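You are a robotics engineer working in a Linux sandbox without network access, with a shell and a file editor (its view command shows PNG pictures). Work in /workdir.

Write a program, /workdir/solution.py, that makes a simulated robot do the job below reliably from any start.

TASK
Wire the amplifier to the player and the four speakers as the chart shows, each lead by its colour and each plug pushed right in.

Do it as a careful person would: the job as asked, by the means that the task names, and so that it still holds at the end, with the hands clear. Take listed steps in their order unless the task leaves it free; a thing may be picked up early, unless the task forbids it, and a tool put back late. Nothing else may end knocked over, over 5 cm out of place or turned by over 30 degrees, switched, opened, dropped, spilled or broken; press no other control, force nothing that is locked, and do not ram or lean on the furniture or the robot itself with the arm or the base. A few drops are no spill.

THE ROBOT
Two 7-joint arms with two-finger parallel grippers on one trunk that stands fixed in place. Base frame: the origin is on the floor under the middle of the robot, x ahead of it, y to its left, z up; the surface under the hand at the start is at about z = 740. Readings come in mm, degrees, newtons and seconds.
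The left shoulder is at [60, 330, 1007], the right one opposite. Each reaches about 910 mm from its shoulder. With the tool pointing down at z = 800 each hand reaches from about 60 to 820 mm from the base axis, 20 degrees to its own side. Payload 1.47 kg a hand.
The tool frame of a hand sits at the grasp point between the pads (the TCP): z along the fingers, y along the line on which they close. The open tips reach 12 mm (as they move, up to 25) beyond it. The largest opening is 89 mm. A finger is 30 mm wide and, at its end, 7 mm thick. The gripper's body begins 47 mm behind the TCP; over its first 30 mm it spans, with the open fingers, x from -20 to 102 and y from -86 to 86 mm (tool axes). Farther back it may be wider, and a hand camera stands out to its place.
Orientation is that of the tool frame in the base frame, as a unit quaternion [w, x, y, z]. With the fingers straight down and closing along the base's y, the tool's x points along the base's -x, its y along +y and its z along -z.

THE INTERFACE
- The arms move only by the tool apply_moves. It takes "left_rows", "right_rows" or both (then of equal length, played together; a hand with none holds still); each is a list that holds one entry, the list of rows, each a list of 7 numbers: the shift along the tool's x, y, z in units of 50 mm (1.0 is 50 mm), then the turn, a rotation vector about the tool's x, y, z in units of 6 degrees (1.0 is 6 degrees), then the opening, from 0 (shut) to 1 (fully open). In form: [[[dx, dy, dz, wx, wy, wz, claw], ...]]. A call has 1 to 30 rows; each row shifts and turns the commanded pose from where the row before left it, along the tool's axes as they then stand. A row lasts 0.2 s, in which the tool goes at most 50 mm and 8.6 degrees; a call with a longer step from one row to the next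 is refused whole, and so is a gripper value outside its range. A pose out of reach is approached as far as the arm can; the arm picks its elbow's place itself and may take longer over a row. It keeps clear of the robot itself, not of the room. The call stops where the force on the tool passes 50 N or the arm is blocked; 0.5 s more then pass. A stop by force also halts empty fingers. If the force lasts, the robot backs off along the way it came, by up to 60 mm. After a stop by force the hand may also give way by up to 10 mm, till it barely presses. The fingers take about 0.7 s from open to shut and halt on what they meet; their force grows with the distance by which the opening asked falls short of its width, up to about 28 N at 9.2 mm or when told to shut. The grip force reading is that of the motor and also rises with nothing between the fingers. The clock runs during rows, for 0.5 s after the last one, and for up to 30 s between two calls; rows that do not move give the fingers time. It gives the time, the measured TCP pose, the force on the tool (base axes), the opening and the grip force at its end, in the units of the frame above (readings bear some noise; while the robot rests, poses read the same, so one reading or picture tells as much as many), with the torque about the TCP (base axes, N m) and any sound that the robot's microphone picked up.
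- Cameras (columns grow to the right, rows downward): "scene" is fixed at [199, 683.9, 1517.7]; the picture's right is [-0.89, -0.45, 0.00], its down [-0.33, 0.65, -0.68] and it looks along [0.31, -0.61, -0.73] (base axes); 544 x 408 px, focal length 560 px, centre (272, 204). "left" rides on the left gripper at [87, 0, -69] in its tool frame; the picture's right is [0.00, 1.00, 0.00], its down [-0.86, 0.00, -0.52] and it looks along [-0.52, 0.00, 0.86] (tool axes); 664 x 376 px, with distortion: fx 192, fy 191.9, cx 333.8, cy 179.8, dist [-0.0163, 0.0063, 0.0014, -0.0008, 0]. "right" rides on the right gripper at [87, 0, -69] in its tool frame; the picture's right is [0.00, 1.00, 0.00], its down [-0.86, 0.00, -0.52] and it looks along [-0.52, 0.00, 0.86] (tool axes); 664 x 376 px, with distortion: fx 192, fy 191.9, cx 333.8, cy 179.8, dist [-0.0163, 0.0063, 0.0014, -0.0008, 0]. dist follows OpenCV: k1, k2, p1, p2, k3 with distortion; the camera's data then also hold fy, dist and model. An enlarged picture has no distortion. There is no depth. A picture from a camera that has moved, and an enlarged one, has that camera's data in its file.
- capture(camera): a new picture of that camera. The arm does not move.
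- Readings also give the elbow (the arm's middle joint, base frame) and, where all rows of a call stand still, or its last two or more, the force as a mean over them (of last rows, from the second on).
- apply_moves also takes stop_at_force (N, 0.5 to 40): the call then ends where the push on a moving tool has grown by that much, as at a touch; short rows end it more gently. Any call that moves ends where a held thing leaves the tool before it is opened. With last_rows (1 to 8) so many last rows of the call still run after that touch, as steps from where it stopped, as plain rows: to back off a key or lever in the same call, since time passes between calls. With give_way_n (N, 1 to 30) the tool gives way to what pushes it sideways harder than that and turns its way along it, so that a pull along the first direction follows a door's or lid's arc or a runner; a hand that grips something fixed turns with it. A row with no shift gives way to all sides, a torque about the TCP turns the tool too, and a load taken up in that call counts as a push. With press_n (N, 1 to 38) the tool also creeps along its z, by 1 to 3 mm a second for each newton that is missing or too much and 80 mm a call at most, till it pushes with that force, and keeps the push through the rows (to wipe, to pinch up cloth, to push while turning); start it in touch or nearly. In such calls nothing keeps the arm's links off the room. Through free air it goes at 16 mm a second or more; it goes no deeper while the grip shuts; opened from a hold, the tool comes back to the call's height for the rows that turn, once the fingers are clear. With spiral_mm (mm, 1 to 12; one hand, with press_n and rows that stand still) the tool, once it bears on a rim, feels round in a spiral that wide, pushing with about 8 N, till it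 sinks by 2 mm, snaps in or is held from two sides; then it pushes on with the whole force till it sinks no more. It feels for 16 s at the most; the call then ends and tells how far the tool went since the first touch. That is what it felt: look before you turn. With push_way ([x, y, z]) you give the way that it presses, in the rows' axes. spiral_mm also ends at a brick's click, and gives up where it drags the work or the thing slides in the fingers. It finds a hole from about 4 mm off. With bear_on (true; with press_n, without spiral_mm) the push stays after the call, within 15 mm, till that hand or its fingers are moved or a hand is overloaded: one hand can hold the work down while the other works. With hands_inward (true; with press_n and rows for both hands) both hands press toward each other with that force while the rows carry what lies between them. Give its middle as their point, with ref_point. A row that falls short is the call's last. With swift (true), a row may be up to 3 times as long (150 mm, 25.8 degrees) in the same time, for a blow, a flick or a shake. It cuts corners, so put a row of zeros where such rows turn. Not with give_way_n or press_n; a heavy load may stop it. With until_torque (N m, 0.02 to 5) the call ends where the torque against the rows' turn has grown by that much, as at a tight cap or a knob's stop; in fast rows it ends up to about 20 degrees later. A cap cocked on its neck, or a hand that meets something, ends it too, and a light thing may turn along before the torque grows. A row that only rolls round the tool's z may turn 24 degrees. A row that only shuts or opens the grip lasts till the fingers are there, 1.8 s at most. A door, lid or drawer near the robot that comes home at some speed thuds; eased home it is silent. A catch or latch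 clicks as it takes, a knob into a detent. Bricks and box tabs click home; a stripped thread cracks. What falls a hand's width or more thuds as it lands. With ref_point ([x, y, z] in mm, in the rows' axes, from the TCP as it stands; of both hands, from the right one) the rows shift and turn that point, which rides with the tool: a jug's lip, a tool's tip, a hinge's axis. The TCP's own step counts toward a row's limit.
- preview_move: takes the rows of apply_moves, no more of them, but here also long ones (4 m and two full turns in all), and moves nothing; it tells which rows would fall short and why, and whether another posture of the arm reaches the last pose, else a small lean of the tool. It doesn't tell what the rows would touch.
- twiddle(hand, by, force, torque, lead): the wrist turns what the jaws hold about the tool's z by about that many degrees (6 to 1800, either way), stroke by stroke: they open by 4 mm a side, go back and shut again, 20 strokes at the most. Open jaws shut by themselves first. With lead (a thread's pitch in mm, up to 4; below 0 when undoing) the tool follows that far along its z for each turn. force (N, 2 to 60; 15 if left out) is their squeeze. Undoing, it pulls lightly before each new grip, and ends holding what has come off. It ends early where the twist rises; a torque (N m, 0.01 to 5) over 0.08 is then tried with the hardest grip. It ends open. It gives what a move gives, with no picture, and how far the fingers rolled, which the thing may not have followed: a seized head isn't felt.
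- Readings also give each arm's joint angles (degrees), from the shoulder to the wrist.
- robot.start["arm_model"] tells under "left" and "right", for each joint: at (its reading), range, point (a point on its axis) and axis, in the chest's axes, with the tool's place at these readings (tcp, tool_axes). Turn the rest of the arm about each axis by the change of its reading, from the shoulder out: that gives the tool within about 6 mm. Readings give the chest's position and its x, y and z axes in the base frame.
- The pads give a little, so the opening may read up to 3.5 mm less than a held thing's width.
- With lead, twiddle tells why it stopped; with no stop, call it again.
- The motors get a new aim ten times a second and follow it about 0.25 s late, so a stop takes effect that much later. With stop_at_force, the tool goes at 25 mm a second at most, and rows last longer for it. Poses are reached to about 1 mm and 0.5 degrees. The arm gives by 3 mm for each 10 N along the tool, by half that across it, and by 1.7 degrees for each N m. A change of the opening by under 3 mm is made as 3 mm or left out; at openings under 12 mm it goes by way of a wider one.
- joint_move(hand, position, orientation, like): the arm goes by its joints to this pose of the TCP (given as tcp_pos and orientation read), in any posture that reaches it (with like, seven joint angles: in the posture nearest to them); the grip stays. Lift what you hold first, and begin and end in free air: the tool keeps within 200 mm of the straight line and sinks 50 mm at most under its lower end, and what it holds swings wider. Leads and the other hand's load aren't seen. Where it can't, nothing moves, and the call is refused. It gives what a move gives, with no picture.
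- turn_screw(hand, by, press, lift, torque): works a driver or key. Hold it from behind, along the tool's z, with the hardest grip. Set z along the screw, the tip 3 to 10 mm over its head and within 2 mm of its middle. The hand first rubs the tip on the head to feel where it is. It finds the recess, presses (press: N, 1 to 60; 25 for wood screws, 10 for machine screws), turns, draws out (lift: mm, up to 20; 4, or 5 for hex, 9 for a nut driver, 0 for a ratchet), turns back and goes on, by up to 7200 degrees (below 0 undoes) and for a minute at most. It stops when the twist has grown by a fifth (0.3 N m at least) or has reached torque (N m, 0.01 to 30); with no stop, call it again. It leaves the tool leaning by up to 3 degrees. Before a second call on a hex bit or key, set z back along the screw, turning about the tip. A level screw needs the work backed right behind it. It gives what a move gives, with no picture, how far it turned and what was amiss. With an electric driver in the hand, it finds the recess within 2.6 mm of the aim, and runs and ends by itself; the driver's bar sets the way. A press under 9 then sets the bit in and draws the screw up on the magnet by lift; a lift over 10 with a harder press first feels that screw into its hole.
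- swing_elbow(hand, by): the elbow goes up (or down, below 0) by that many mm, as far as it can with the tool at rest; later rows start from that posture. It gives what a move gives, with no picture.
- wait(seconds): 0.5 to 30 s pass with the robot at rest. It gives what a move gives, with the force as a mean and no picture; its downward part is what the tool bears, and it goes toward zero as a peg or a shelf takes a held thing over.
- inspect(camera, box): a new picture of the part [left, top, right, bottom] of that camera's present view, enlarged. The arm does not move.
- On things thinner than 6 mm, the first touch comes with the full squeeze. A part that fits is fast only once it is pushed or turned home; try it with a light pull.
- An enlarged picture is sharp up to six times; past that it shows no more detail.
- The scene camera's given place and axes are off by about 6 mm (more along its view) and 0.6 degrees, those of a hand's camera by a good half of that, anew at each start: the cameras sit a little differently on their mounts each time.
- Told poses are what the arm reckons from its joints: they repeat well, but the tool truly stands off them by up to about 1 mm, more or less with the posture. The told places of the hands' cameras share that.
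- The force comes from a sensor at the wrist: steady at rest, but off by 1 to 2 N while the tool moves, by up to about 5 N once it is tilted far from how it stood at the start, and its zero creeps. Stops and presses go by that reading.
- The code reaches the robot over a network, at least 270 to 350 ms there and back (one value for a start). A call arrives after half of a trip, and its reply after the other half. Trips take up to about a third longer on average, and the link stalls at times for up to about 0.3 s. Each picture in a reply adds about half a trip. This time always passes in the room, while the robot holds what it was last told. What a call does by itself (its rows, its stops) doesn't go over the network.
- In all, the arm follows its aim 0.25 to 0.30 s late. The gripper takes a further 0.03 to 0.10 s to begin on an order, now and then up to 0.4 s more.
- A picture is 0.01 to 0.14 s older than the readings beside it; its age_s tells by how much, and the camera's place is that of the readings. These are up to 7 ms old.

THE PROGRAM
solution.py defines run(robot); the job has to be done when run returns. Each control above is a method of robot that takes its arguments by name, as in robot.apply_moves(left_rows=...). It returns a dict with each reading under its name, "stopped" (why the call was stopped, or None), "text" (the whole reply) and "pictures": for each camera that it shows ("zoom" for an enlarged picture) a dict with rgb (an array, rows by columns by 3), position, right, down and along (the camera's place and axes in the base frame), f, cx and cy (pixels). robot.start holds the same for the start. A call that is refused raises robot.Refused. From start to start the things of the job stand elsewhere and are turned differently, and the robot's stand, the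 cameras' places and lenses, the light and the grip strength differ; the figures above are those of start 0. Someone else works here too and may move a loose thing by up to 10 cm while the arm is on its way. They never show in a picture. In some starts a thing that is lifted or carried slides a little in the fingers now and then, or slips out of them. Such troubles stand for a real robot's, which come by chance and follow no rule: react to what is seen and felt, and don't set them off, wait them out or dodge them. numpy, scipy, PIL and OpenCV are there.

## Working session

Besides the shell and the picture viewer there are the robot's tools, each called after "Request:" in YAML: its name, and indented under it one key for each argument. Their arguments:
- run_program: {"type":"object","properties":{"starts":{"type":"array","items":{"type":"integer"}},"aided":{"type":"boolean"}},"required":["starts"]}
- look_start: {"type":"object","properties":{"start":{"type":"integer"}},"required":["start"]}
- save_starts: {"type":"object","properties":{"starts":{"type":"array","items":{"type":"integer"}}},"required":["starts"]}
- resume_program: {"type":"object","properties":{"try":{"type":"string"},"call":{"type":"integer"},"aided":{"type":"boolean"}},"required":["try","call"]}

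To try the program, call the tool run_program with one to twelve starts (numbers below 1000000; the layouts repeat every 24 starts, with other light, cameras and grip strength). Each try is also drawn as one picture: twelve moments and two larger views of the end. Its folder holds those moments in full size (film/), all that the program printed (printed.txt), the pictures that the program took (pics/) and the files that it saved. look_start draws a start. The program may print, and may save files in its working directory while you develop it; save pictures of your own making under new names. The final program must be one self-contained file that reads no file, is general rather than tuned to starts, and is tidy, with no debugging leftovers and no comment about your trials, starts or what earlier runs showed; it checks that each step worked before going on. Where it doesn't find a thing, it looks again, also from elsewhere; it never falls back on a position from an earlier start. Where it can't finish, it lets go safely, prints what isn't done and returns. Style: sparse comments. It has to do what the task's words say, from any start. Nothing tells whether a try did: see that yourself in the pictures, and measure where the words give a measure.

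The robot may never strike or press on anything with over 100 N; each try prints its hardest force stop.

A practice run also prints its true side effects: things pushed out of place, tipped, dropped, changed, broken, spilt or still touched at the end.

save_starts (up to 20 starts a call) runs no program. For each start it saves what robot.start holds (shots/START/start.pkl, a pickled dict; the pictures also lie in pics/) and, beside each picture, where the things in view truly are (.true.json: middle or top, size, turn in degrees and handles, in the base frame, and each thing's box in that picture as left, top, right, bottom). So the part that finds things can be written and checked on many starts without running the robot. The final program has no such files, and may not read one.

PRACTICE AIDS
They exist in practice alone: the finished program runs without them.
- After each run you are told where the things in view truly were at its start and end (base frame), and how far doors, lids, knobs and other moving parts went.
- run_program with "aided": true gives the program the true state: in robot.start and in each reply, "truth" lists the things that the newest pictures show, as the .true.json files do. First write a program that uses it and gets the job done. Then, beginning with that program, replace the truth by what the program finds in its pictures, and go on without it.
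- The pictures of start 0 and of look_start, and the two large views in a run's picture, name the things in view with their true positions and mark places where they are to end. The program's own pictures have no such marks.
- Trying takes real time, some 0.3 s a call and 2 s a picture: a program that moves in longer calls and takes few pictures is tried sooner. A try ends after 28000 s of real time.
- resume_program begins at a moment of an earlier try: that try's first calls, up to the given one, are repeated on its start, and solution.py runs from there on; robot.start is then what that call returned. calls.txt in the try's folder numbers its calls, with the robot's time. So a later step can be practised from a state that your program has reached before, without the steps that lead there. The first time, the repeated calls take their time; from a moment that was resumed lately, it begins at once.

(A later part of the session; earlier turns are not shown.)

```bash
cd /workdir; cat src/b_hand.py; cat src/z_dbg.py; cat tmp/rep.py
```

```text
# ------------------------------------------------------------------- hands

FULL_OPENING = 88.9
SAFE_Z = TABLE + 150


class Setback(Exception):
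    """A step did not work; the caller lets go, looks again and tries anew."""


def tool_frame(yaw, pitch=0.0, roll=0.0):
    """Fingers down, the camera behind; a held plug points along yaw and pitch."""
    return Rotation.from_euler("ZYX", [yaw, -pitch, roll], degrees=True).as_matrix() * [-1, 1, -1]


def finger_reach(opening):
    """How far the fingertips stand beyond the TCP."""
    return np.sqrt(55 ** 2 - (opening / 2 - 9) ** 2) - 30


@lru_cache(None)
def hand_outline(opening):
    """Points on the outside of the fingers, their links, the body and the camera, in the tool frame."""
    finger, link = opening / 2 + 13, 52.5 + 0.41 * opening
    parts = [box((-16, 0, 16), (-finger, finger), (20, -15)), box((-25, 0, 25), (-50, 0, 50), [-45]),
             box([-57], (-18, 18), [-80]), box((80, 112), (-22, 22), [-58])]
    parts += [box((-10, 10), (-y, y), [z]) for y, z in np.linspace((finger, -18), (link, -37), 7)]
    return np.vstack(parts)


class Hand:
    """One arm. Its yaw is not wrapped, as the wrist has a little under one turn of travel."""

    def __init__(self, robot, side):
        self.robot, self.side, self.sign = robot, side, 1 if side == "left" else -1
        self.reply = robot.start
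        self.shoulder = np.add(robot.start["chest position"], robot.start["arm_model"][side]["point"][0])
        self.lens = robot.start["pictures"][side]
        self.mount = (self.frame.T @ (self.lens["position"] - self.pos),
                      self.frame.T @ np.array([self.lens[k] for k in ("right", "down", "along")]).T)
        self.shift, self.skew, self.cast = np.zeros(3), (0, 0, 0), (1, 1, 1)
        self.opening = FULL_OPENING
        self.resume()

    def reading(self, name):
        return np.array(self.reply[f"{self.side}_{name}"])

    @property
    def pos(self):
        return self.reading("tcp_pos")

    @property
    def frame(self):
        return Rotation.from_quat(np.roll(self.reading("orientation"), -1)).as_matrix()

    @property
    def width(self):
        return float(self.reading("grip_width"))

    def resume(self):
        """Go on from where the tool really is."""
        self.aim, self.aim_frame = self.pos, self.frame
        rough = self.bearing(self.pos) + self.sign * (self.reading("joint angles")[6] + 180)
        yaw, dip, self.roll = Rotation.from_matrix(self.frame * [-1, 1, -1]).as_euler("ZYX", degrees=True)
        self.yaw, self.pitch = rough + wrap(yaw - rough), -dip

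    def bearing(self, pos):
        return np.degrees(np.arctan2(pos[1] - self.shoulder[1], pos[0] - self.shoulder[0]))

    def wrist(self, pos, yaw):
        """The last joint's angle at this pose, were the elbow straight up."""
        return self.sign * (yaw - self.bearing(pos)) - 180

    def strain(self, pos, yaw):
        """0 for an easy pose, 1 at the limit of the arm's stretch or of its wrist."""
        stretch = (np.linalg.norm((pos - self.shoulder)[:2]) - 560) / 130
        return max(stretch, 0) + max(abs(self.wrist(pos, yaw)) - 180, 0) / 33

    def settle(self):
        """Rows are steps from the last aim, which is not told: keep its estimate near the readings."""
        miss = self.pos - self.aim
        turn = Rotation.from_matrix(self.aim_frame.T @ self.frame).as_rotvec()
        self.aim = self.aim + miss * (1.0 if np.linalg.norm(miss) > 2 else 0.4)
        share = 1.0 if np.degrees(np.linalg.norm(turn)) > 1 else 0.3
        self.aim_frame = self.aim_frame @ Rotation.from_rotvec(share * turn).as_matrix()

    def play(self, rows, **options):
        """Run rows; False if they were cut short."""
        for first in range(0, len(rows), 30):
            self.reply = self.robot.apply_moves(**{f"{self.side}_rows": [rows[first:first + 30]]}, **options)
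            cut_short = bool(self.reply["stopped"]) or "out of reach" in self.reply["text"]
            trace(self, rows, options)  # DBG
            if cut_short or "press_n" in options:
                self.resume()
                return not cut_short
        if np.any(np.array(rows)[:, :6]) and np.linalg.norm(self.reading("ft_force")) < 3:
            self.settle()
        return True

    def move(self, pos=None, yaw=None, pitch=None, roll=None, opening=None, step=45.0, **options):
        """Go in a straight line, step mm a row. False if the move was cut short."""
        pos = self.aim if pos is None else np.array(pos, float)
        present = self.yaw, self.pitch, self.roll
        angles = np.array([old if new is None else new for old, new in zip(present, (yaw, pitch, roll))])
        self.opening = self.opening if opening is None else opening
        turn = angles - present
        count = int(max(1, np.ceil(np.linalg.norm(pos - self.aim) / step), np.ceil(np.linalg.norm(turn) / 7)))
        rows, shift, frame = [], (pos - self.aim) / count, self.aim_frame
        for i in range(count - 1, -1, -1):
            ahead = tool_frame(*(angles - turn * i / count))
            spin = Rotation.from_matrix(frame.T @ ahead).as_rotvec(degrees=True)
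            rows.append(np.r_[frame.T @ shift / 50, spin / 6, self.opening / FULL_OPENING].tolist())
            frame = ahead
        self.aim, self.aim_frame, (self.yaw, self.pitch, self.roll) = pos, frame, angles
        return self.play(rows, **options)

    def go(self, *target, **options):
        if not self.move(*target, **options):
            raise Setback(f"the {self.side} hand was held up")

    def feel(self, *target, force=6, **options):
        """A slow move that ends at a touch: for all moves among the things."""
        self.go(*target, step=5, stop_at_force=force, **options)

    def stay(self, rows=1, opening=None, **options):
        self.opening = self.opening if opening is None else opening
        return self.play([[0.0] * 6 + [self.opening / FULL_OPENING]] * rows, **options)

    def rise(self, z=SAFE_Z):
        if self.aim[2] < z - 1:
            self.move([*self.aim[:2], z])

    def set_posture(self, pos, yaw):
        """Well back from the things, lean the elbow the way that gives the wrist more travel.
        This also keeps the shoulder's first and third joints out of line."""
        lean = 1 if self.sign * yaw > 180 else -1
        joints = self.reading("joint angles")
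        if abs(yaw - self.yaw) < 140 and lean * joints[1] < -20 and 25 < joints[2] < 140 and joints[0] > -160:
            return
        station = np.array([360, np.clip(pos[1], *(self.shoulder[1] + (-300, 300))), TABLE + 230])
        yaw = self.easy_yaw(station, yaw)
        self.move([min(self.aim[0], 420), self.aim[1], max(self.aim[2], TABLE + 210)], pitch=0, roll=0)
        like = [-self.sign * self.bearing(station) - 80, -40 * lean, 80, 135, 40 * lean, 65,
                self.wrist(station, yaw) - 28 * lean]
        try:
            self.reply = self.robot.joint_move(
                hand=self.side, position=station.tolist(), like=[float(v) for v in like],
                orientation=np.roll(Rotation.from_matrix(tool_frame(yaw)).as_quat(), 1).tolist())
        except self.robot.Refused as refusal:
            note("REFUSED", refusal)  # DBG
            self.go(station, yaw, 0, 0)
        self.resume()
        trace(self, [], "JM")  # DBG

    def travel(self, pos, yaw, pitch=0.0, opening=None):
        """Take the empty hand over the tops of the things to a pose."""
        self.rise(min(SAFE_Z, pos[2]))
        self.set_posture(pos, yaw)
        self.go(pos, yaw, pitch, 0, opening)

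    def easy_yaw(self, pos, yaw):
        """The nearest yaw that leaves the wrist off its stops."""
        middle = self.bearing(pos) + 180 * self.sign
        return float(np.clip(yaw, middle - 188, middle + 188))

    def forward_yaw(self, pos):
        """An easy yaw that faces the devices."""
        options = [self.easy_yaw(pos, turn) for turn in (0, 360 * self.sign)]
        return min(options, key=lambda yaw: max(abs(wrap(yaw)), 22) + abs(yaw - self.yaw) / 100)

    def park(self):
        pos = self.shoulder + [310, 150 * self.sign, 30]
        if np.linalg.norm(self.aim - pos) > 40:
            self.rise()
            self.move(pos, self.easy_yaw(pos, self.yaw), 0, 0)

    def picture(self, points):
        """An enlarged picture that takes in these points."""
        seen = ((np.array(points) - self.pos) @ self.frame - self.mount[0] - self.shift) @ self.mount[1]
        uv = self.lens["f"] * seen[:, :2] / np.maximum(seen[:, 2:], 20) + (self.lens["cx"], self.lens["cy"])
        whole = np.array(self.lens["rgb"].shape[1::-1])
        uv = np.clip(uv, 0, whole)
        size = whole * np.clip((np.ptp(uv, axis=0) / whole).max(), 1 / 6, 1)
        corner = np.clip((uv.min(0) + uv.max(0) - size) / 2, 0, whole - size)
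        return self.robot.inspect(camera=self.side, box=[int(v) for v in (*corner, *(corner + size))])["pictures"]["zoom"]

    def look(self, points):
        picture = self.picture(points)
        keep(self, picture)  # DBG
        return View(picture, self.frame @ self.shift, self.skew, self.cast)

    def calibrate(self):
        """Find the camera's true place from the open fingers, seen against the table."""
        fits = []
        for x, y in ((335, 130), (310, 220), (350, 40), (290, 100), (370, 180)):
            pos = np.array([x, y * self.sign + 60, TABLE + 165])
            self.travel(pos, self.forward_yaw(pos), -26, FULL_OPENING)
            around = self.pos + box((-28, 28), (-62, 62), (0, 18)) @ self.frame.T
            fits.append(fit_camera(self.picture(around), self.pos, self.frame, self.width))
            note("calibrated", self.side, fits[-1])  # DBG
            if fits[-1][3] > 0.25:
                break
        self.shift, self.skew, self.cast, _ = max(fits, key=lambda fit: fit[3])

    def between_fingers(self, view):
        """A test of whether points show through the gap between the fingers."""
        eye, frame, pos, half = (view.origin - self.pos) @ self.frame, self.frame, self.pos, self.width / 2

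        def visible(points):
            sight = (points - pos) @ frame - eye
            return np.abs(eye[1] + sight[..., 1] * (-15 - eye[0]) / sight[..., 0]) < half - 0.8
        return visible


import time as _time, pickle as _pickle
_T0 = _time.time()
_N = [0, 0.0]
def _f(v):
    if isinstance(v, (float, np.floating)): return '%.2f' % v if abs(v) < 3 else '%.1f' % v
    if isinstance(v, dict): return ' '.join('%s%s' % (k, _f(x)) for k, x in v.items())
    if isinstance(v, Plug): return _f([v.pos, v.yaw, v.pitch, v.score])
    if isinstance(v, (list, tuple, np.ndarray)): return '(' + ','.join(_f(x) for x in v) + ')'
    return str(v)
def _log(s):
    with open('log.txt', 'a') as f: f.write(s + '\n')
def note(*a):
    _log('[%d] ' % _N[1] + ' '.join(_f(v) for v in a))
def trace(h, rows, options):
    r = h.reply; _N[1] = r['time_s']
    odd = [l[:150] for l in r['text'].split('\n') if not l.startswith(('left_', 'right_', 'chest', 'time_s')) and 'allow a turn' not in l and 'stops so far' not in l]
    _log('    %s t%.0f n%d aim%s yaw%.0f/%.0f/%.0f at%s F%s T%s w%.1f j%s %s %s' % (h.side[0], r['time_s'], len(rows), _f(h.aim), h.yaw, h.pitch, h.roll, _f(h.pos), _f(h.reading('ft_force')), _f(h.reading('ft_torque')), h.width,
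         ','.join('%.0f' % v for v in h.reading('joint angles')), options or '', odd or ''))
def keep(h, picture):
    _N[0] += 1
    p = dict(picture); p['rgb'] = cv2.imencode('.png', picture['rgb'])[1]
    with open('views.pkl', 'ab') as f: _pickle.dump((_N[0], p, h.frame @ h.shift, h.skew, h.cast, h.pos, h.frame, h.width, h.side), f)
    _log('    view %d' % _N[0])
def print(*a):
    import builtins
    _log('!! ' + ' '.join(map(str, a)))
def rep(path,*pairs):
    s=open(path).read()
    for a,b in zip(pairs[::2],pairs[1::2]):
        if isinstance(a,tuple):
            i=s.index(a[0]); j=s.index(a[1],i) if a[1] else len(s); s=s[:i]+b+s[j:]
        else:
            assert s.count(a)==1,(s.count(a),a); s=s.replace(a,b)
    open(path,'w').write(s)
```

```bash
cd /workdir; sed -n 1,330p src/c_job.py
```

```text
# --------------------------------------------------------------------- job

STAND_OFF = 14.0
HOVER_Z = TABLE + 138

# Where a plug can be held, as (back, left): by the barrel, the pin or the cable.
HOLDS = [(back, 0) for back in (12, 8, 16, 29, 3, -8, -16, -22)] + list(product((-30, 39), (0, 5.5, -5.5)))


@dataclass
class Grip:
    """A way to take a plug: the TCP sits back mm behind the barrel's middle and left mm beside it."""
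    hand: Hand
    yaw: float
    roll: float
    back: float
    left: float
    opening: float
    flipped: bool  # the hand faces the other way than the plug
    direct: bool  # the plug can go straight to its socket
    crowded: bool  # a cable lies between the open fingers
    covered: bool


class Job:
    def __init__(self, robot):
        self.robot = robot
        self.hands = [Hand(robot, side) for side in ("left", "right")]
        self.hand = self.hands[0]
        self.devices = {}
        self.backed_at = {}  # the x of each pushed device's face when the rail stopped it
        self.seated = set()
        self.last_seen = {}
        self.failed_grips, self.phantoms, self.moves = [], [], 0

    @property
    def line(self):
        return max(self.backed_at.values(), default=None)

    def use(self, hand):
        for other in self.hands:
            if other is not hand:
                other.park()
        self.hand = hand
        return hand

    def easiest(self, poses):
        """(strain, hand, whole turn to add to the yaws) for going through these poses."""
        found = [(max(hand.strain(pos, yaw + turn) for pos, yaw in poses), hand, turn)
                 for hand in self.hands for turn in (0, 360, -360)]
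        return min(found, key=lambda o: o[0] + 0.12 * (o[1] is not self.hand)
                   + abs(poses[0][1] + o[2] - o[1].yaw) / 5000)

    def vantage(self, pos, pitch):
        pos = np.array(pos, float)
        hand = min(self.hands, key=lambda h: max(np.linalg.norm((pos - h.shoulder)[:2]), 580) - 10 * (h is self.hand))
        self.use(hand).travel(pos, hand.forward_yaw(pos), pitch, FULL_OPENING)
        return hand

    # ---- devices

    def survey(self):
        """Find all six devices, from further places where some do not show."""
        found = {}
        for x, y, z in ((410, 340, 290), (410, 90, 290), (410, -160, 290), (470, 450, 330), (470, 200, 330),
                        (470, -50, 330), (470, -280, 330), (330, 400, 260), (330, 100, 260), (330, -220, 260)):
            hand = self.vantage((x, y, TABLE + z), 22)
            view = hand.look(box((x - 50, x + 290), (y - 170, y + 170), [TABLE + 100]))
            seen = find_devices(view, np.arange(x - 110.0, x + 330), np.arange(y - 290.0, y + 290))
            for name, (device, quality) in seen.items():
                merit = quality - abs(device.y - y) / 1500
                if merit > found.get(name, (0, 0))[1]:
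                    found[name] = device, merit
            note("survey", {n: (d.x, d.y, d.yaw, q) for n, (d, q) in seen.items()})  # DBG
            if len(found) == len(WIDTH):
                break
        self.devices.update({name: device for name, (device, _) in found.items()})
        if len(found) < len(WIDTH):
            raise Setback("not found: " + ", ".join(name for name in WIDTH if name not in found))

    def locate(self, name):
        """A fresh, close look at one device."""
        old = self.devices[name]
        hand = self.vantage((old.x - 45, old.y, TABLE + 230), 15)
        view = hand.look(old.point([-45, -45, 100, 100], [-90, 90, -90, 90], TABLE + HEIGHT[name]))
        device, quality = fit_device(view, old)
        if quality < 0.86 or np.hypot(device.x - old.x, device.y - old.y) > 12:
            xs, ys = np.arange(old.x - 110, old.x + 150), np.arange(old.y - 170, old.y + 170)
            device, quality = find_devices(view, xs, ys).get(name, (None, 0))
        note("locate", name, device and (device.x, device.y, device.yaw), quality)  # DBG
        if device is None:
            self.survey()
        else:
            self.devices[name] = device
        return self.devices[name]

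    def room(self, points, name=None, z=TABLE):
        """Level distance of points from the other devices that are taller than z."""
        return min((d.distance(points).min() for d in self.devices.values()
                    if d.name != name and TABLE + HEIGHT[d.name] > z), default=np.inf)

    def leeway(self, device, ys):
        """The gap to its neighbours that a device would have at the rail at each y."""
        return np.min([np.full(np.shape(ys), 99.0)]
                      + [np.abs(ys - d.point(DEPTH / 2)[1]) - (WIDTH[d.name] + WIDTH[device.name]) / 2
                         for d in self.devices.values() if d.name != device.name and d.x > device.x - 40], 0)

    def is_backed(self, device):
        x = self.backed_at.get(device.name, self.line)
        return x is not None and device.x > x - 4.5 and abs(device.yaw) < 2.5

    def in_lane(self, device):
        return self.is_backed(device) or abs(device.yaw) < 19 and self.leeway(device, device.point(DEPTH / 2)[1]) > 2

    def slide_into_lane(self, name):
        """Take a device by its top and slide it in front of the nearest gap in the row."""
        start = self.devices[name]
        ys = start.y + np.arange(-250, 251)
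        lane = ys[np.argmin(np.abs(ys - start.y) + 20 * np.maximum(0, 20 - self.leeway(start, ys)))]
        rim = np.linspace(0, 1, 9)[:, None, None]

        def sweep(a, b):
            for t in np.linspace(0.15, 1, 10):
                corners = Device(name, *((1 - t) * np.array(a) + t * np.array(b))).corners()
                yield rim * corners + (1 - rim) * np.roll(corners, 1, 0)

        for x in start.x - np.arange(0, 140, 10):
            path = [(start.x, start.y, start.yaw), (x, start.y, start.yaw), (x, lane, 0.0)]
            least = min(3.0, self.room(start.corners(), name) - 1)
            if all(self.room(p, name) > least for a, b in zip(path, path[1:]) for p in sweep(a, b)):
                break
        holds = [(0, 40.0), (0, 20.0), (90, 40.0), (-90, 40.0)][0 if name in SPEAKERS else 2:]
        z = TABLE + HEIGHT[name] - 5
        plans = []
        for rank, (across, back) in enumerate(holds):
            poses = [(Device(name, *p).point(back, 0, z), p[2] + across) for p in path]
            fingers = [pos + box((-17, 0, 17), (-58, -40, 40, 58), [0]) @ tool_frame(yaw).T for pos, yaw in poses]
            tight = max(0, 2 - self.room(np.array(fingers), name, z - 20))
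            strain, hand, turn = self.easiest(poses)
            plans.append((tight + 3 * max(strain - 0.7, 0) + 0.1 * rank, hand, [(p, a + turn) for p, a in poses]))
        _, hand, poses = min(plans, key=lambda plan: plan[0])
        note("slide", name, path, poses, [p[0] for p in plans])  # DBG
        self.use(hand).travel([*poses[0][0][:2], HOVER_Z], poses[0][1], 0, FULL_OPENING)
        hand.feel(poses[0][0])
        hand.stay(opening=60)
        if hand.width < 66:
            raise Setback(f"{name} was not between the fingers")
        for pos, yaw in poses[1:]:
            hand.feel(pos, yaw, force=16)
        hand.stay(opening=min(hand.width + 12, FULL_OPENING))
        hand.rise()
        self.devices[name] = Device(name, *path[-1])

    def push_to_rail(self, name):
        """Push a device back with two fingertips till the rail stops it."""
        device, lean = self.devices[name], 6
        opening = min(WIDTH[name] - 26, FULL_OPENING)
        tips = tool_frame(0, lean) @ (-15, 0, finger_reach(opening))
        y = device.point(DEPTH / 2)[1]
        first = device.x - abs(np.tan(np.radians(device.yaw))) * (opening / 2 + 10 + abs(y - device.y)) - 8
        last = max(device.x + 70 if self.line is None else self.line + 14, first + 25)
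        start, end = (np.array([x, y, TABLE + 56]) - tips for x in (first, last))
        _, hand, yaw = self.easiest([(start, 0), (end, 0)])
        self.use(hand).travel([*start[:2], HOVER_Z], yaw, lean, opening)
        hand.feel(start, force=8)
        if self.line is not None and last - first > 60:
            hand.feel(end - (40, 0, 0), force=10)
        touched = not hand.move(end, step=2.5, stop_at_force=10) and hand.reply["stopped"]
        x = (hand.pos + tips)[0]
        note("pushed", name, x, bool(touched))  # DBG
        hand.move(hand.aim - (10, 0, 0))
        hand.rise()
        self.devices[name] = Device(name, x, y, 0.0)
        if touched:
            self.backed_at[name] = x
        else:
            raise Setback(f"{name} has not reached the rail")

    def line_up(self):
        """Stand the devices square against the rail, which takes the push of the plugs."""
        for name in sorted(WIDTH, key=lambda n: self.devices[n].x):
            if not self.in_lane(self.devices[name]) and not self.in_lane(self.locate(name)):
                self.slide_into_lane(name)
                self.locate(name)
        for name in sorted(WIDTH, key=lambda n: (n != "AMPLIFIER", -self.devices[n].y)):
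            if not self.is_backed(self.devices[name]):
                self.push_to_rail(name)

    def check_row(self):
        """See whether a device has moved, and put it back."""
        row = sorted(self.devices.values(), key=lambda d: d.y)
        hand = self.vantage((np.median([d.x for d in row]) - 90, (row[0].y + row[-1].y) / 2, TABLE + 320), 22)
        moved = []
        for half in (row[:3], row[3:]):
            view = hand.look(np.vstack([d.corners(TABLE + HEIGHT[d.name]) for d in half]))
            for old in half:
                new, quality = fit_device(view, old)
                _log("    row " + _f((old.name, new.x - old.x, new.y - old.y, new.yaw - old.yaw, quality)))  # DBG
                if quality < 0.65 or np.hypot(new.x - old.x, new.y - old.y) > 10 or abs(new.yaw - old.yaw) > 6:
                    moved.append(old.name)
        for name in moved:
            self.locate(name)
        self.line_up()

    # ---- finding plugs

    def socket(self, end):
        return self.devices[end[0]].point(0, end[1], SOCKET_Z)

    def open_ends(self, colour):
        return [end for end in CHART[colour] if (colour, end) not in self.seated]

    def mask(self, view):
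        """Hide the devices, whose panels mirror the leads."""
        for device in self.devices.values():
            view.hide(np.vstack([device.corners(), device.corners(TABLE + HEIGHT[device.name])]))
        return view

    def loose_plugs(self, view, colour, xs, ys):
        """The likely loose plugs of a colour in a view, best first."""
        plugs = find_plugs(view, colour, xs, ys)
        for end in set(CHART[colour]) - set(self.open_ends(colour)):
            seen = view.along_ray(self.socket(end) - (BARREL, 0, 0), TABLE + RADIUS)
            plugs = [p for p in plugs if np.linalg.norm(p.pos - seen) > 22]
        for plug in plugs:
            plug.score -= 0.35 * sum(np.linalg.norm(plug.pos - p) < 15 for p in self.phantoms)
        return sorted((p for p in plugs if p.score > 0.5), key=lambda p: -p.score)

    def search(self, colour, wanted):
        """The loose plugs of a lead and a view of the table round them."""
        x, y = self.line - 150, self.devices["AMPLIFIER"].y - 50
        places = [(x, y), (x - 70, y), (x, y + 230), (x, y - 230), (x - 70, y + 250), (x - 70, y - 250)]
        if colour in self.last_seen:
            places.insert(0, (min(x, self.last_seen[colour][0] + 50), self.last_seen[colour][1]))
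        best = [], None
        for x, y in places:
            x = max(x, 270)
            hand = self.vantage((x + 30, y, TABLE + 220), -10)
            view = self.mask(hand.look(box((x - 150, x + 145), (y - 210, y + 210), [TABLE])))
            plugs = self.loose_plugs(view, colour, np.arange(x - 200, self.line), np.arange(y - 300, y + 300))[:wanted]
            note("search", colour, [(p.pos[:2], p.yaw, p.score) for p in plugs])  # DBG
            if sum(p.score for p in plugs) > sum(p.score for p in best[0]):
                best = plugs, view
            if len(plugs) == wanted and plugs[-1].score > 0.9:
                break
        if not best[0]:
            raise Setback(f"no loose {colour} plug in sight")
        self.last_seen[colour] = np.mean([p.pos for p in best[0]], 0)
        return best

    def pair_up(self, colour, plugs, view):
        """The plug to take next and its socket, so that the lead ends up without a loop."""
        plugs = sorted(plugs, key=lambda p: (p.score < 0.9 or lies_under(view, colour, p), -p.pos[0]))
        plug = plugs[(len(self.failed_grips) // 2 + self.moves // 3) % len(plugs)]
        if len(plugs) == 2:
            way = heading(plugs[0].yaw) + heading(plugs[1].yaw)
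            is_left = np.cross(way, 2 * plug.pos - plugs[0].pos - plugs[1].pos)[2] > 0
        else:
            is_left = plug.yaw < 0
        return plug, (max if is_left else min)(self.open_ends(colour), key=lambda end: self.socket(end)[1])

    def measure(self, colour, plug, hand, yaw):
        """The plug's pose from two close views, the second with the camera over it."""
        above = np.array([*plug.pos[:2], HOVER_Z])

        def awkward(pos):
            return max(hand.strain(pos, yaw) - 0.75, 0) * 4 + max(pos[0] - self.line, 210 - pos[0], 0) / 20

        aside = min((above + 20 * heading(yaw) + side * left_of(yaw) for side in (85, -85)),
                    key=lambda pos: awkward(pos) + pos[0] / 500)
        ahead = min((67, 50, 30, 10), key=lambda d: awkward(above + d * heading(yaw)) - d / 100)
        views, sights = [], []
        for pos in (aside, above + ahead * heading(yaw)):
            self.use(hand).travel(pos, yaw, 0, 30)
            view = self.mask(hand.look(plug.pos + box((-56, 56), (-60, 60), [0]) @ tool_frame(yaw).T))
            xs, ys = (np.arange(v - 75, v + 75) for v in plug.pos[:2])
            near = [p for p in self.loose_plugs(view, colour, xs, ys) if np.linalg.norm(p.pos - plug.pos) < 36]
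            if not near:
                self.phantoms.append(plug.pos)
                raise Setback(f"the {colour} plug is not where it was")
            views.append(view)
            sights.append(min(near, key=lambda p: np.linalg.norm(p.pos - plug.pos) - 30 * p.score))
        pos = crossing([(v.origin, p.pos - v.origin) for v, p in zip(views, sights)])
        pos = views[1].along_ray(sights[1].pos, np.clip(pos[2], TABLE, TABLE + 50))
        fitted = fit_plug(views, colour, Plug(pos, sights[1].yaw), (1.5, 1.5, 2.5, 4, 8))
        note("measure", colour, plug.pos, pos, fitted)  # DBG
        flanks = views[1].sample(views[1].inks(CHART), fitted.strip(np.arange(-10, 11), (-4.8, 4.8))).mean()
        if fitted.score + 0.4 * flanks < 0.6 or fitted.pos[2] > TABLE + 32 and fitted.pos[0] > self.line - 50:
            self.phantoms.append(plug.pos)
            raise Setback(f"the {colour} plug does not show as a loose one")
        if fitted.pos[2] < TABLE + RADIUS + 2.3 and abs(fitted.pitch) < 11:
            level = Plug(views[1].along_ray(fitted.pos, TABLE + RADIUS), fitted.yaw)
            fitted = fit_plug(views[1:], colour, level, (0.5, 0.5, 0, 1, 0))
        return fitted, views[1]

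    # ---- handling plugs

    def clash(self, pos, frame, opening):
        """How far the hand at this pose would reach into a device or a plug that is in."""
        points = pos + hand_outline(opening) @ frame.T
        gaps = [np.maximum(d.distance(points), points[:, 2] - TABLE - HEIGHT[d.name]) for d in self.devices.values()]
        gaps += [np.maximum(Plug(self.socket(end) - (BARREL, 0, 0), 0).distance(points),
                            points[:, 2] - SOCKET_Z - RADIUS) for _, end in self.seated]
        return max(0, 3.5 - np.min(gaps))

    def crowding(self, colour, plug, view):
        """A function that rates what lies in the way of the fingers at a hold, and between them."""
        xs, ys = (np.arange(v - 80, v + 80) for v in plug.pos[:2])
        neighbours = [fit_plug([view], c, p, (1, 1, 0, 4, 0)) for c in CHART for p in find_plugs(view, c, xs, ys)
                      if c != colour or plug.distance(view.along_ray(p.pos, plug.pos[2])) > 2]
        own, any_lead = view.inks([colour]), view.inks(CHART)
        foreign = view.inks(set(CHART) - {colour, "white"})

        @lru_cache(None)
        def rate(back, left, opening):
            along, sides = np.arange(-16, 17, 2) - back, np.arange(-opening / 2 - 8, opening / 2 + 9)
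            inside = np.abs(sides) <= opening / 2
            beside = np.abs(sides + left) > (4.5 if back > 35 else 7.7)
            inner, outer = (plug.strip(along, sides[part] + left) for part in (inside & beside, ~inside))
            between = view.sample(any_lead, inner).mean()
            cost = 2 * between + 3 * view.sample(any_lead, outer).mean()
            cost += 6 * view.sample(foreign, plug.strip(along, (-3, 0, 3))).mean()
            cost += sum(max(0, 0.5 - p.distance(outer).min()) + (p.distance(inner).min() < 0)
                        for p in neighbours if p.score > 0.5)
            if back > 20:
                cost += 2 * (1 - view.sample(own, plug.strip(along, np.arange(-4, 5))).max(1).mean())
            return cost, between > 0.04
        return rate
```

```bash
cd /workdir; sed -n 331,623p src/c_job.py; cat tmp/gtest.py; cat tmp/vw.py; cat tmp/sm.py
```

```text
    def choose_grip(self, colour, plug, socket, view=None):
        """The best hold on the plug; without a view, as if nothing lay near it."""
        rate = self.crowding(colour, plug, view) if view else lambda *_: (0, False)
        covered = bool(view) and lies_under(view, colour, plug)
        postures = ((23, 0), (18, 0), (18, 9), (18, -9), (18, 14), (18, -14))
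        grips = []
        for (back, left), (opening, roll), flipped in product(HOLDS, postures, (False, True)):
            yaw = plug.yaw + 180 * flipped
            frame = tool_frame(yaw, 0, roll)
            pos = plug.point(-back, left) - 22 * frame[:, 2]
            cost, crowded = rate(back, left, opening)
            cost += self.clash(pos, frame, opening) + 0.08 * (opening < 20) + abs(back - 12) / 60 + abs(left) / 40
            cost += abs(roll) / 12 + 2 * (roll != 0 and abs(back) > 25)
            cost += 0.5 * sum(abs(g.back - back) < 9 for g in self.failed_grips[1:])
            may_go_direct = not (flipped or covered) and 8 <= back <= 16
            for direct in (False, True)[:1 + may_go_direct]:
                strain, hand, turn = self.easiest([(pos, yaw)] + [(socket - (PIN_TIP + back - 12, 0, 0), 0)] * direct)
                total = cost + 0.5 * strain + 5 * (strain > 1) + 0.3 * flipped
                total += 0.9 * crowded if direct else 1.2 + 0.3 * self.moves
                grip = Grip(hand, yaw + turn, roll, back, left, opening, flipped, direct, crowded, covered)
                grips.append((total, grip))
        cost, grip = min(grips, key=lambda g: g[0])
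        note("grip", cost, grip.hand.side, [v for v in vars(grip).values()][1:6], [k for k, v in list(vars(grip).items())[6:] if v])  # DBG
        return grip

    def take(self, plug, grip):
        """Close the fingers on the plug. Gives its middle in the tool frame."""
        hand = self.use(grip.hand)
        pitch = np.clip(plug.pitch, -15, 15) * (-1 if grip.flipped else 1)
        frame = tool_frame(grip.yaw, pitch, grip.roll)
        down = frame[:, 2]
        depth = 5.0 if abs(grip.back) >= 30 else 2.4 if grip.crowded else 4.2
        tips = plug.point(-grip.back, grip.left) + depth * down
        lowest = tips[2] - np.abs(frame[2, :2]) @ (15, grip.opening / 2 + 7)
        pos = tips - (finger_reach(grip.opening) + max(TABLE + 0.5 - lowest, 0)) * down
        hand.travel([*(pos - 22 * down)[:2], HOVER_Z], grip.yaw, 0, grip.opening)
        hand.feel(pos - 22 * down, grip.yaw, pitch, grip.roll, force=5)
        if not hand.move(pos, step=3, stop_at_force=4):
            hand.move(hand.pos - 0.3 * down)
        if hand.pos[2] > pos[2] + 3.5:
            raise Setback("a finger landed on something")
        hand.stay(opening=0)
        if hand.width > 13:
            hand.stay(opening=grip.opening)
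            hand.move(hand.aim - max(pos[2] + 2.0 - hand.pos[2], 0.5) * down)
            hand.stay(opening=0)
        if not (10.5 if -10 < grip.back < 20 else 1.5) < hand.width < 13:
            raise Setback(f"the fingers closed to {hand.width:.1f} mm")
        return (plug.pos - hand.pos) @ hand.frame * (1, 0, 1)

    def lay_down(self, colour, held, grip, views, socket):
        """Put the held plug on a clear piece of table, turned toward the devices.
        One that lies under another lead is first drawn along the table."""
        hand, low = grip.hand, grip.covered and self.moves % 2 == 0
        here = hand.pos + hand.frame @ held
        ahead = hand.yaw - 180 * grip.flipped
        clutter = [view.clutter() for view in views]
        foreign = [view.inks(set(CHART) - {colour}) for view in views]
        fingers = box(range(-16, 17, 4), range(-18, 19, 4), [21]) @ hand.frame.T

        def share_of(images, points):
            values = 1.0
            for view, image in zip(views, images):
                values = np.where(view.sees(points), view.sample(image, points), values)
            return values.mean()

        spots = []
        for dx, dy, part in product(range(-90, 91, 15), range(-90, 91, 15), (0,) if low else (1, 0.5, 0)):
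            turn = -part * np.clip(wrap(ahead), -110, 110)
            spot, frame = np.array([here[0] + dx, here[1] + dy, TABLE + RADIUS]), tool_frame(hand.yaw + turn)
            pos = spot - frame @ held
            zone = spot + box(range(-36, 33, 4), range(-24, 25, 4), [-4]) @ tool_frame(ahead + turn + 180).T
            cost = 12 * share_of(clutter, zone) + np.hypot(dx, dy) / 200 + 0.3 * (1 - part)
            cost += np.linalg.norm(spot - socket + (130, 0, 0)) / 300 + max(0, 72 - self.room(spot)) / 8
            cost += 6 * max(0, hand.strain(pos, hand.yaw + turn) - 0.7) + self.clash(pos, frame, 23)
            cost += 0.6 * min(self.easiest([(spot, wrap(ahead + turn)), (socket - (PIN_TIP, 0, 0), 0)])[0], 2)
            cost += 9 * (grip.covered and np.hypot(dx, dy) < 28)
            if low:
                cost += np.hypot(dx, dy) * share_of(foreign, np.linspace(hand.pos, pos, 8)[:, None] + fingers)
            spots.append((cost, pos, hand.yaw + turn))
        cost, pos, yaw = min(spots, key=lambda spot: spot[0])
        note("lay down", cost, pos, yaw)  # DBG
        self.moves += 1
        z = hand.aim[2] + 1.5 if low else max(hand.aim[2], TABLE + 90)
        hand.feel([*hand.aim[:2], z])
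        hand.move([*pos[:2], z], yaw, 0, hand.roll * low, step=5, stop_at_force=5)
        hand.move([*hand.aim[:2], pos[2] + 0.3], step=4, stop_at_force=3)
        hand.stay(opening=min(hand.width + 10, 22))
        hand.rise()

    def carry(self, hand, held, socket, yaw):
        """Bring the pin to just before its socket."""
        tip = held - (PIN_TIP, 0, 0)
        pos = socket - STAND_OFF * heading(yaw) - tool_frame(yaw) @ tip
        z = pos[2] + 30
        hand.feel([*hand.aim[:2], z])
        if hand.aim[0] > pos[0] - 10:
            hand.feel([pos[0] - 10, hand.aim[1], z])
        hand.feel([pos[0] - 8, pos[1], z], yaw, 0, 0)
        if abs(hand.reading("joint angles")[6]) > 170:
            # Turning a little too far swings the elbow and leaves the wrist some play.
            hand.move(yaw=yaw + 6 * np.sign(hand.sign * hand.wrist(pos, yaw)))
        hand.feel(pos, yaw)
        if not 10.5 < hand.width < 13:
            raise Setback("the plug slipped out")

    def sight(self, hand, colour, held, socket):
        """The socket's place and how far the held barrel has slid, seen between the fingers."""
        top = hand.pos + hand.frame @ (held - (BARREL, 0, RADIUS))
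        view = hand.look([top - 12 * UP, socket + (0, 14, 16), socket + (0, -14, 16)])
        ring, quality = fit_socket(view, socket, hand.yaw, hand.between_fingers(view))
        slip, clear = barrel_end(view, colour, top, -hand.frame[:, 0], np.arange(-14, 14, 0.2))
        note("sight", ring - socket, quality, "slip", slip, clear)  # DBG
        return (ring if quality > 0.15 else None), (slip if clear > 0.25 else None)

    def press(self, hand, force, rows, **options):
        """Push the plug on with that force. True if it was heard to snap in."""
        hand.stay(rows, press_n=force, push_way=[-1, 0, 0], **options)
        return "snap" in hand.reply["text"]

    def release(self, hand):
        self.press(hand, 1, 6, give_way_n=1)
        hand.stay(opening=24)
        hand.move([hand.aim[0] - 4, hand.aim[1], HOVER_Z])

    def insert(self, hand, colour, held, socket):
        """Line the pin up by sight and push it in. Gives the socket's place and whether it snapped."""
        ring, slip = self.sight(hand, colour, held, socket)
        if ring is None:
            raise Setback("the socket does not show")
        if slip is None or abs(slip + 0.9) > 3 + 0.5 * len(self.failed_grips):
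            raise Setback("the plug has shifted in the fingers")
        way, tip = heading(hand.yaw), held - (PIN_TIP + slip, 0, 0)
        hand.go(hand.aim + ring - 4 * way - (hand.pos + hand.frame @ tip), step=5)

        def depth():
            return (hand.pos + hand.frame @ tip - ring) @ way

        snapped = self.press(hand, 10, 10)
        note("depth", depth())  # DBG
        if not snapped and depth() < 4.5:
            on_rim = depth()
            hand.move(hand.aim - 8 * way)
            snapped = self.press(hand, 12, 5, spiral_mm=5)
            note("spiral", depth())  # DBG
            if not snapped and depth() < min(on_rim + 2, 3):
                hand.feel(hand.aim - 20 * way)
                raise Setback("the pin did not find its socket")
        for force in (20, 26):
            if not snapped:
                snapped = self.press(hand, force, 9, give_way_n=1.5, ref_point=held.tolist())
                note("depth", depth(), hand.pitch)  # DBG
        self.release(hand)
        return ring, snapped

    def push_home(self, hand, ring, gap):
        """Push a plug that is part way in by its shoulder, where the fingers cannot slide."""
        pos = ring - (gap + 2 * BARREL + 18) * heading(hand.yaw) + 21 * UP
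        hand.go([*pos[:2], hand.aim[2]], pitch=0, roll=0, opening=22)
        hand.feel(pos)
        hand.stay(opening=0)
        snapped = False
        for force in (18, 28, 37):
            if not snapped and 2 < hand.width < 13:
                snapped = self.press(hand, force, 9, give_way_n=1.5, ref_point=[0, 0, 21])
        self.release(hand)
        return snapped

    def plug_gap(self, hand, colour, socket):
        """The socket's place and how far a plug of that colour stands out of it; None if there is none."""
        view, way = hand.look(socket + box((-45, 10), (-25, 25), [0])), heading(hand.yaw)
        ring, quality = fit_socket(view, socket, hand.yaw)
        ring = ring if quality > 0.25 else socket
        end, clear = barrel_end(view, colour, ring + RADIUS * UP, way, np.arange(-16, 3, 0.2))
        barrel = Plug(ring + 3 * UP, hand.yaw).strip(np.arange(end - 20, end - 3), (-3, 3))
        body = view.sample(view.ink(colour), barrel).mean(0).min()
        note("gap", colour, -end, clear, body, "ring", ring - socket, quality)  # DBG
        return ring, (-end if clear > 0.2 and body > 0.4 else None)

    def secure(self, hand, colour, end, ring, snapped):
        """Look at a socket from above, push its plug home if it stands out, and record whether it is in."""
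        self.seated.discard((colour, end))
        for _ in range(4):
            ring, gap = self.plug_gap(hand, colour, ring)
            note("RESULT", colour, end, snapped, gap)  # DBG
            if gap is None:
                return
            if gap < (2.5 if snapped else 1.5):
                self.seated.add((colour, end))
                return
            snapped = self.push_home(hand, ring, gap)
        raise Setback(f"the {colour} plug will not go right in")

    def review(self, colour, end):
        socket = self.socket(end)
        _, hand, turn = self.easiest([(socket - (45, 0, 0), 0), (socket - (20, 0, 0), 0)])
        self.use(hand).travel([socket[0] - 28, socket[1], HOVER_Z], turn + self.devices[end[0]].yaw, 0, 24)
        self.secure(hand, colour, end, socket, (colour, end) in self.seated)

    def connect(self, colour):
        """One try at getting one more plug of this lead in, or to a better place."""
        plugs, table = self.search(colour, len(self.open_ends(colour)))
        plug, end = self.pair_up(colour, plugs, table)
        device = self.locate(end[0])
        if not self.is_backed(device):
            self.line_up()
            return
        socket = self.socket(end)
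        grip = self.choose_grip(colour, plug, socket)
        plug, close = self.measure(colour, plug, grip.hand, grip.yaw)
        grip = self.choose_grip(colour, plug, socket, close)
        hand = grip.hand
        try:
            held = self.take(plug, grip)
            note("held", held, hand.width)  # DBG
            shallow = finger_reach(hand.width) - held[2] < 3
            if not grip.direct or shallow and self.moves < 3:
                self.lay_down(colour, held, grip, (table, close), socket)
                return
            try:
                self.carry(hand, held, socket, 360 * round((grip.yaw - plug.yaw) / 360) + device.yaw)
                ring, snapped = self.insert(hand, colour, held, socket)
            except Setback:
                if hand.width > 3:
                    self.lay_down(colour, held, grip, (table, close), socket)
                raise
            self.secure(hand, colour, end, ring, snapped)
            if (colour, end) not in self.seated:
                raise Setback(f"the {colour} plug did not stay in")
        except Setback:
            self.failed_grips.append(grip)
            raise
        self.failed_grips, self.phantoms, self.moves = [], [], 0

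    # ---- the whole job

    def let_go(self):
        """Put down what the hand holds and take it clear."""
        hand = self.hand
        if hand.opening < hand.width - 1 or hand.opening == 0:
            if 2 < hand.width < 14 and hand.aim[2] > TABLE + 35:
                if hand.aim[0] > self.line - 70:
                    hand.move(hand.aim - (45, 0, 0), step=5, stop_at_force=5)
                hand.move([*hand.aim[:2], TABLE + 28], step=5, stop_at_force=3)
            hand.stay(opening=min(hand.width + 11, FULL_OPENING))
        hand.rise()

    def attempt(self, step, *args):
        try:
            step(*args)
            return True
        except (Setback, self.robot.Refused) as setback:
            print("Setback:", setback)
            self.let_go()
            return False

    def tidy_row(self):
        return any(self.attempt(self.check_row) for _ in range(4))

    def wire(self, colour):
        self.failed_grips, self.phantoms, self.moves = [], [], 0
        for _ in range(12):
            if not self.open_ends(colour):
                return
            self.tidy_row()
            if not self.attempt(self.connect, colour):
                self.tidy_row()
                for end in self.open_ends(colour):
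                    self.attempt(self.review, colour, end)

    def run(self):
        ready = all(any(self.attempt(self.use(hand).calibrate) for _ in range(2)) for hand in self.hands[::-1])
        ready = ready and any(self.attempt(self.survey) for _ in range(2))
        ready = ready and (self.attempt(self.line_up) or self.tidy_row() or self.line is not None)
        for _ in range(3 * ready):
            for colour in CHART:
                self.wire(colour)
            self.tidy_row()
            for colour, end in sorted(self.seated, key=lambda plug: self.socket(plug[1])[1]):
                self.attempt(self.review, colour, end)
            if len(self.seated) == 2 * len(CHART):
                break
        for hand in self.hands:
            hand.park()
        for colour in CHART:
            for name, _ in self.open_ends(colour):
                print(f"Not done: the {colour} lead is not plugged into {name}.")
        note("END", len(self.seated), _time.time() - _T0)  # DBG


def run(robot):
    Job(robot).run()
import sys,pickle,time,re,numpy as np
sys.path[:0]=['tmp','src']
import os; os.chdir('/workdir')
src=open('solution.py').read(); g={}; exec(src,g)
g['_log']=lambda s: sys.stdout.write(s[:200]+'\n')
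import vw,cv2
def setup(run,n):
    V=vw.views(run)
    def gv(n):
        _,p,sh,roll,cast,pos,frame,w,side=V[n]; p=dict(p); p['rgb']=cv2.imdecode(p['rgb'],1); return g['View'](p,sh,roll,cast)
    class R: start=pickle.load(open('shots/%d/start.pkl'%(int(run.split('start')[1])%24),'rb')); Refused=KeyError
    job=g['Job'](R); D=g['Device']
    L=open('runs/%s/log.txt'%run).read().split('\n')
    for i,l in enumerate(L):
        w=l.split()
        if len(w)>1 and w[1]=='survey':
            for m in re.finditer(r'([A-Z]+)\(([^)]*)\)',l): x,y,a,q=eval(m.group(2)); job.devices[m.group(1)]=D(m.group(1),x,y,a)
        if len(w)>1 and w[1]=='pushed': job.backed_at[w[2]]=float(w[3]); job.devices[w[2]].x=float(w[3]); job.devices[w[2]].yaw=0
        if len(w)>1 and w[1]=='locate' and w[3]!='None': job.devices[w[2]]=D(w[2],*eval(w[3]))
        if l=='    view %d'%n: break
    w=L[i+1].split(); pos,yaw,pitch,sc=eval(w[-1]); plug=g['Plug'](np.array(pos),yaw,pitch)
    return job,gv,w[2],plug,L[i+2]
if __name__=='__main__':
  for a in sys.argv[1:]:
    if 'start' in a: run=a; continue
    job,gv,c,plug,old=setup(run,int(a)); t0=time.time()
    print(run,a,'old',old); job.choose_grip(c,plug,job.socket(g['CHART'][c][0]),job.mask(gv(int(a)))); print('   %.1fs'%(time.time()-t0))
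import sys, pickle, cv2, numpy as np
sys.path[:0]=['/workdir/tmp','/workdir/src']
from ds import mont
import glob
def rundir(r): return r if '/' in r else glob.glob('/workdir/runs/%s'%r)[0]
def views(run,most=600):
    out={}
    with open(rundir(run)+'/views.pkl','rb') as f:
        while len(out)<most:
            try: v=pickle.load(f)
            except Exception: break
            out[v[0]]=v
    return out
def getview(V,n):
    from a_vision import View
    _,p,sh,roll,cast,pos,frame,w,side=V[n]; p=dict(p); p['rgb']=cv2.imdecode(p['rgb'],1); v=View(p,sh,roll,cast); v.tcp,v.frame,v.width=pos,frame,w; return v
if __name__=='__main__':
    ims=[]
    for a in sys.argv[1:]:
        if 'start' in a: V=views(a); tag=a; continue
        im=cv2.imdecode(V[int(a)][1]['rgb'],1)[::-1,::-1].copy(); cv2.putText(im,tag[4:]+' '+a,(3,16),0,.55,(255,255,0),2); ims.append(im)
    if len(ims)>6: ims=[cv2.resize(i,None,fx=.7,fy=.7,interpolation=cv2.INTER_AREA) for i in ims]
    mont(ims,2 if len(ims)<=6 else 3,'/workdir/tmp/m0.png')
import sys,re,glob
def summ(d,full):
    L=open(d+'/log.txt').read().split('\n'); out=[]; cur=''; ok=0; view=0; events=[]
    for l in L:
        if l.startswith('    view'): view=int(l.split()[1]); continue
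        if l.startswith('    '):
            m=re.search(r'passed its limit at (\d+) N|out of reach|blocked|left the tool|thud',l)
            if m: cur+=' <%s>'%m.group(0)
            continue
        w=l.split()
        if not w: continue
        if w[0]=='!!': cur+=' !!%s(v%d)'%(' '.join(w[2:] if w[1]=='Setback:' else w[1:]),view); continue
        k=w[1]
        if k=='search':
            if ' S' in cur and cur.rstrip().endswith('S'): cur+='S'
            else: out.append(cur); cur='%s %s S'%(w[0],w[2])
        elif k=='measure': cur+=' v%d %s'%(view,w[-1]); 
        elif k=='grip' and ' v' in cur: cur+=' g'+' '.join(x[0] if x in('left','right') else x for x in w[2:])
        elif k=='held': cur+=' h%s/%s'%(w[2].split(',')[-1][:-1],w[3])
        elif k=='sight': cur+=' s'+w[5]
        elif k in('depth','spiral'): cur+=' %s%s'%(k[0] if k=='depth' else 'SPIRAL',w[2])
        elif k=='lay': cur+=' LAY'+w[3]
        elif k=='RESULT':
            s=' R(%s,%s)'%(w[4][0],w[5])
            if ' R(' in cur and re.fullmatch(r' R\(T,-?[01]\.\d+\)',s) and 'R(T' in cur: cur+='.'
            else: cur+=s
        elif k in('pushed','slide'): cur+=' %s:%s'%(k[:4],w[2][:3])
        elif k=='calibrated': cur+=' cal'+w[-1].split(',')[-1][:-1]
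        elif k=='REFUSED': cur+=' '+l
        elif k=='END': cur+=' END '+w[0]+' '+w[2]
    out.append(cur)
    print('==',d[5:])
    for o in out:
        plain=re.search(r' s-?[\d.]+( d[\d.]+)+ R\(T,-?[01]\.\d+\)$',o) and '!!' not in o and 'SPIRAL' not in o and '<' not in o
        quiet=plain or (o.split()[-1].startswith('LAY') and '!!' not in o and '<' not in o)
        if full or not quiet: print(' ',o)
    print('   attempts',len(out)-1,'lay',sum('LAY' in o for o in out))
full='-f' in sys.argv
for a in sys.argv[1:]:
    if a!='-f':
        for d in sorted(glob.glob('runs/'+a),key=lambda d:int(d.split('start')[1])): summ(d,full)
```

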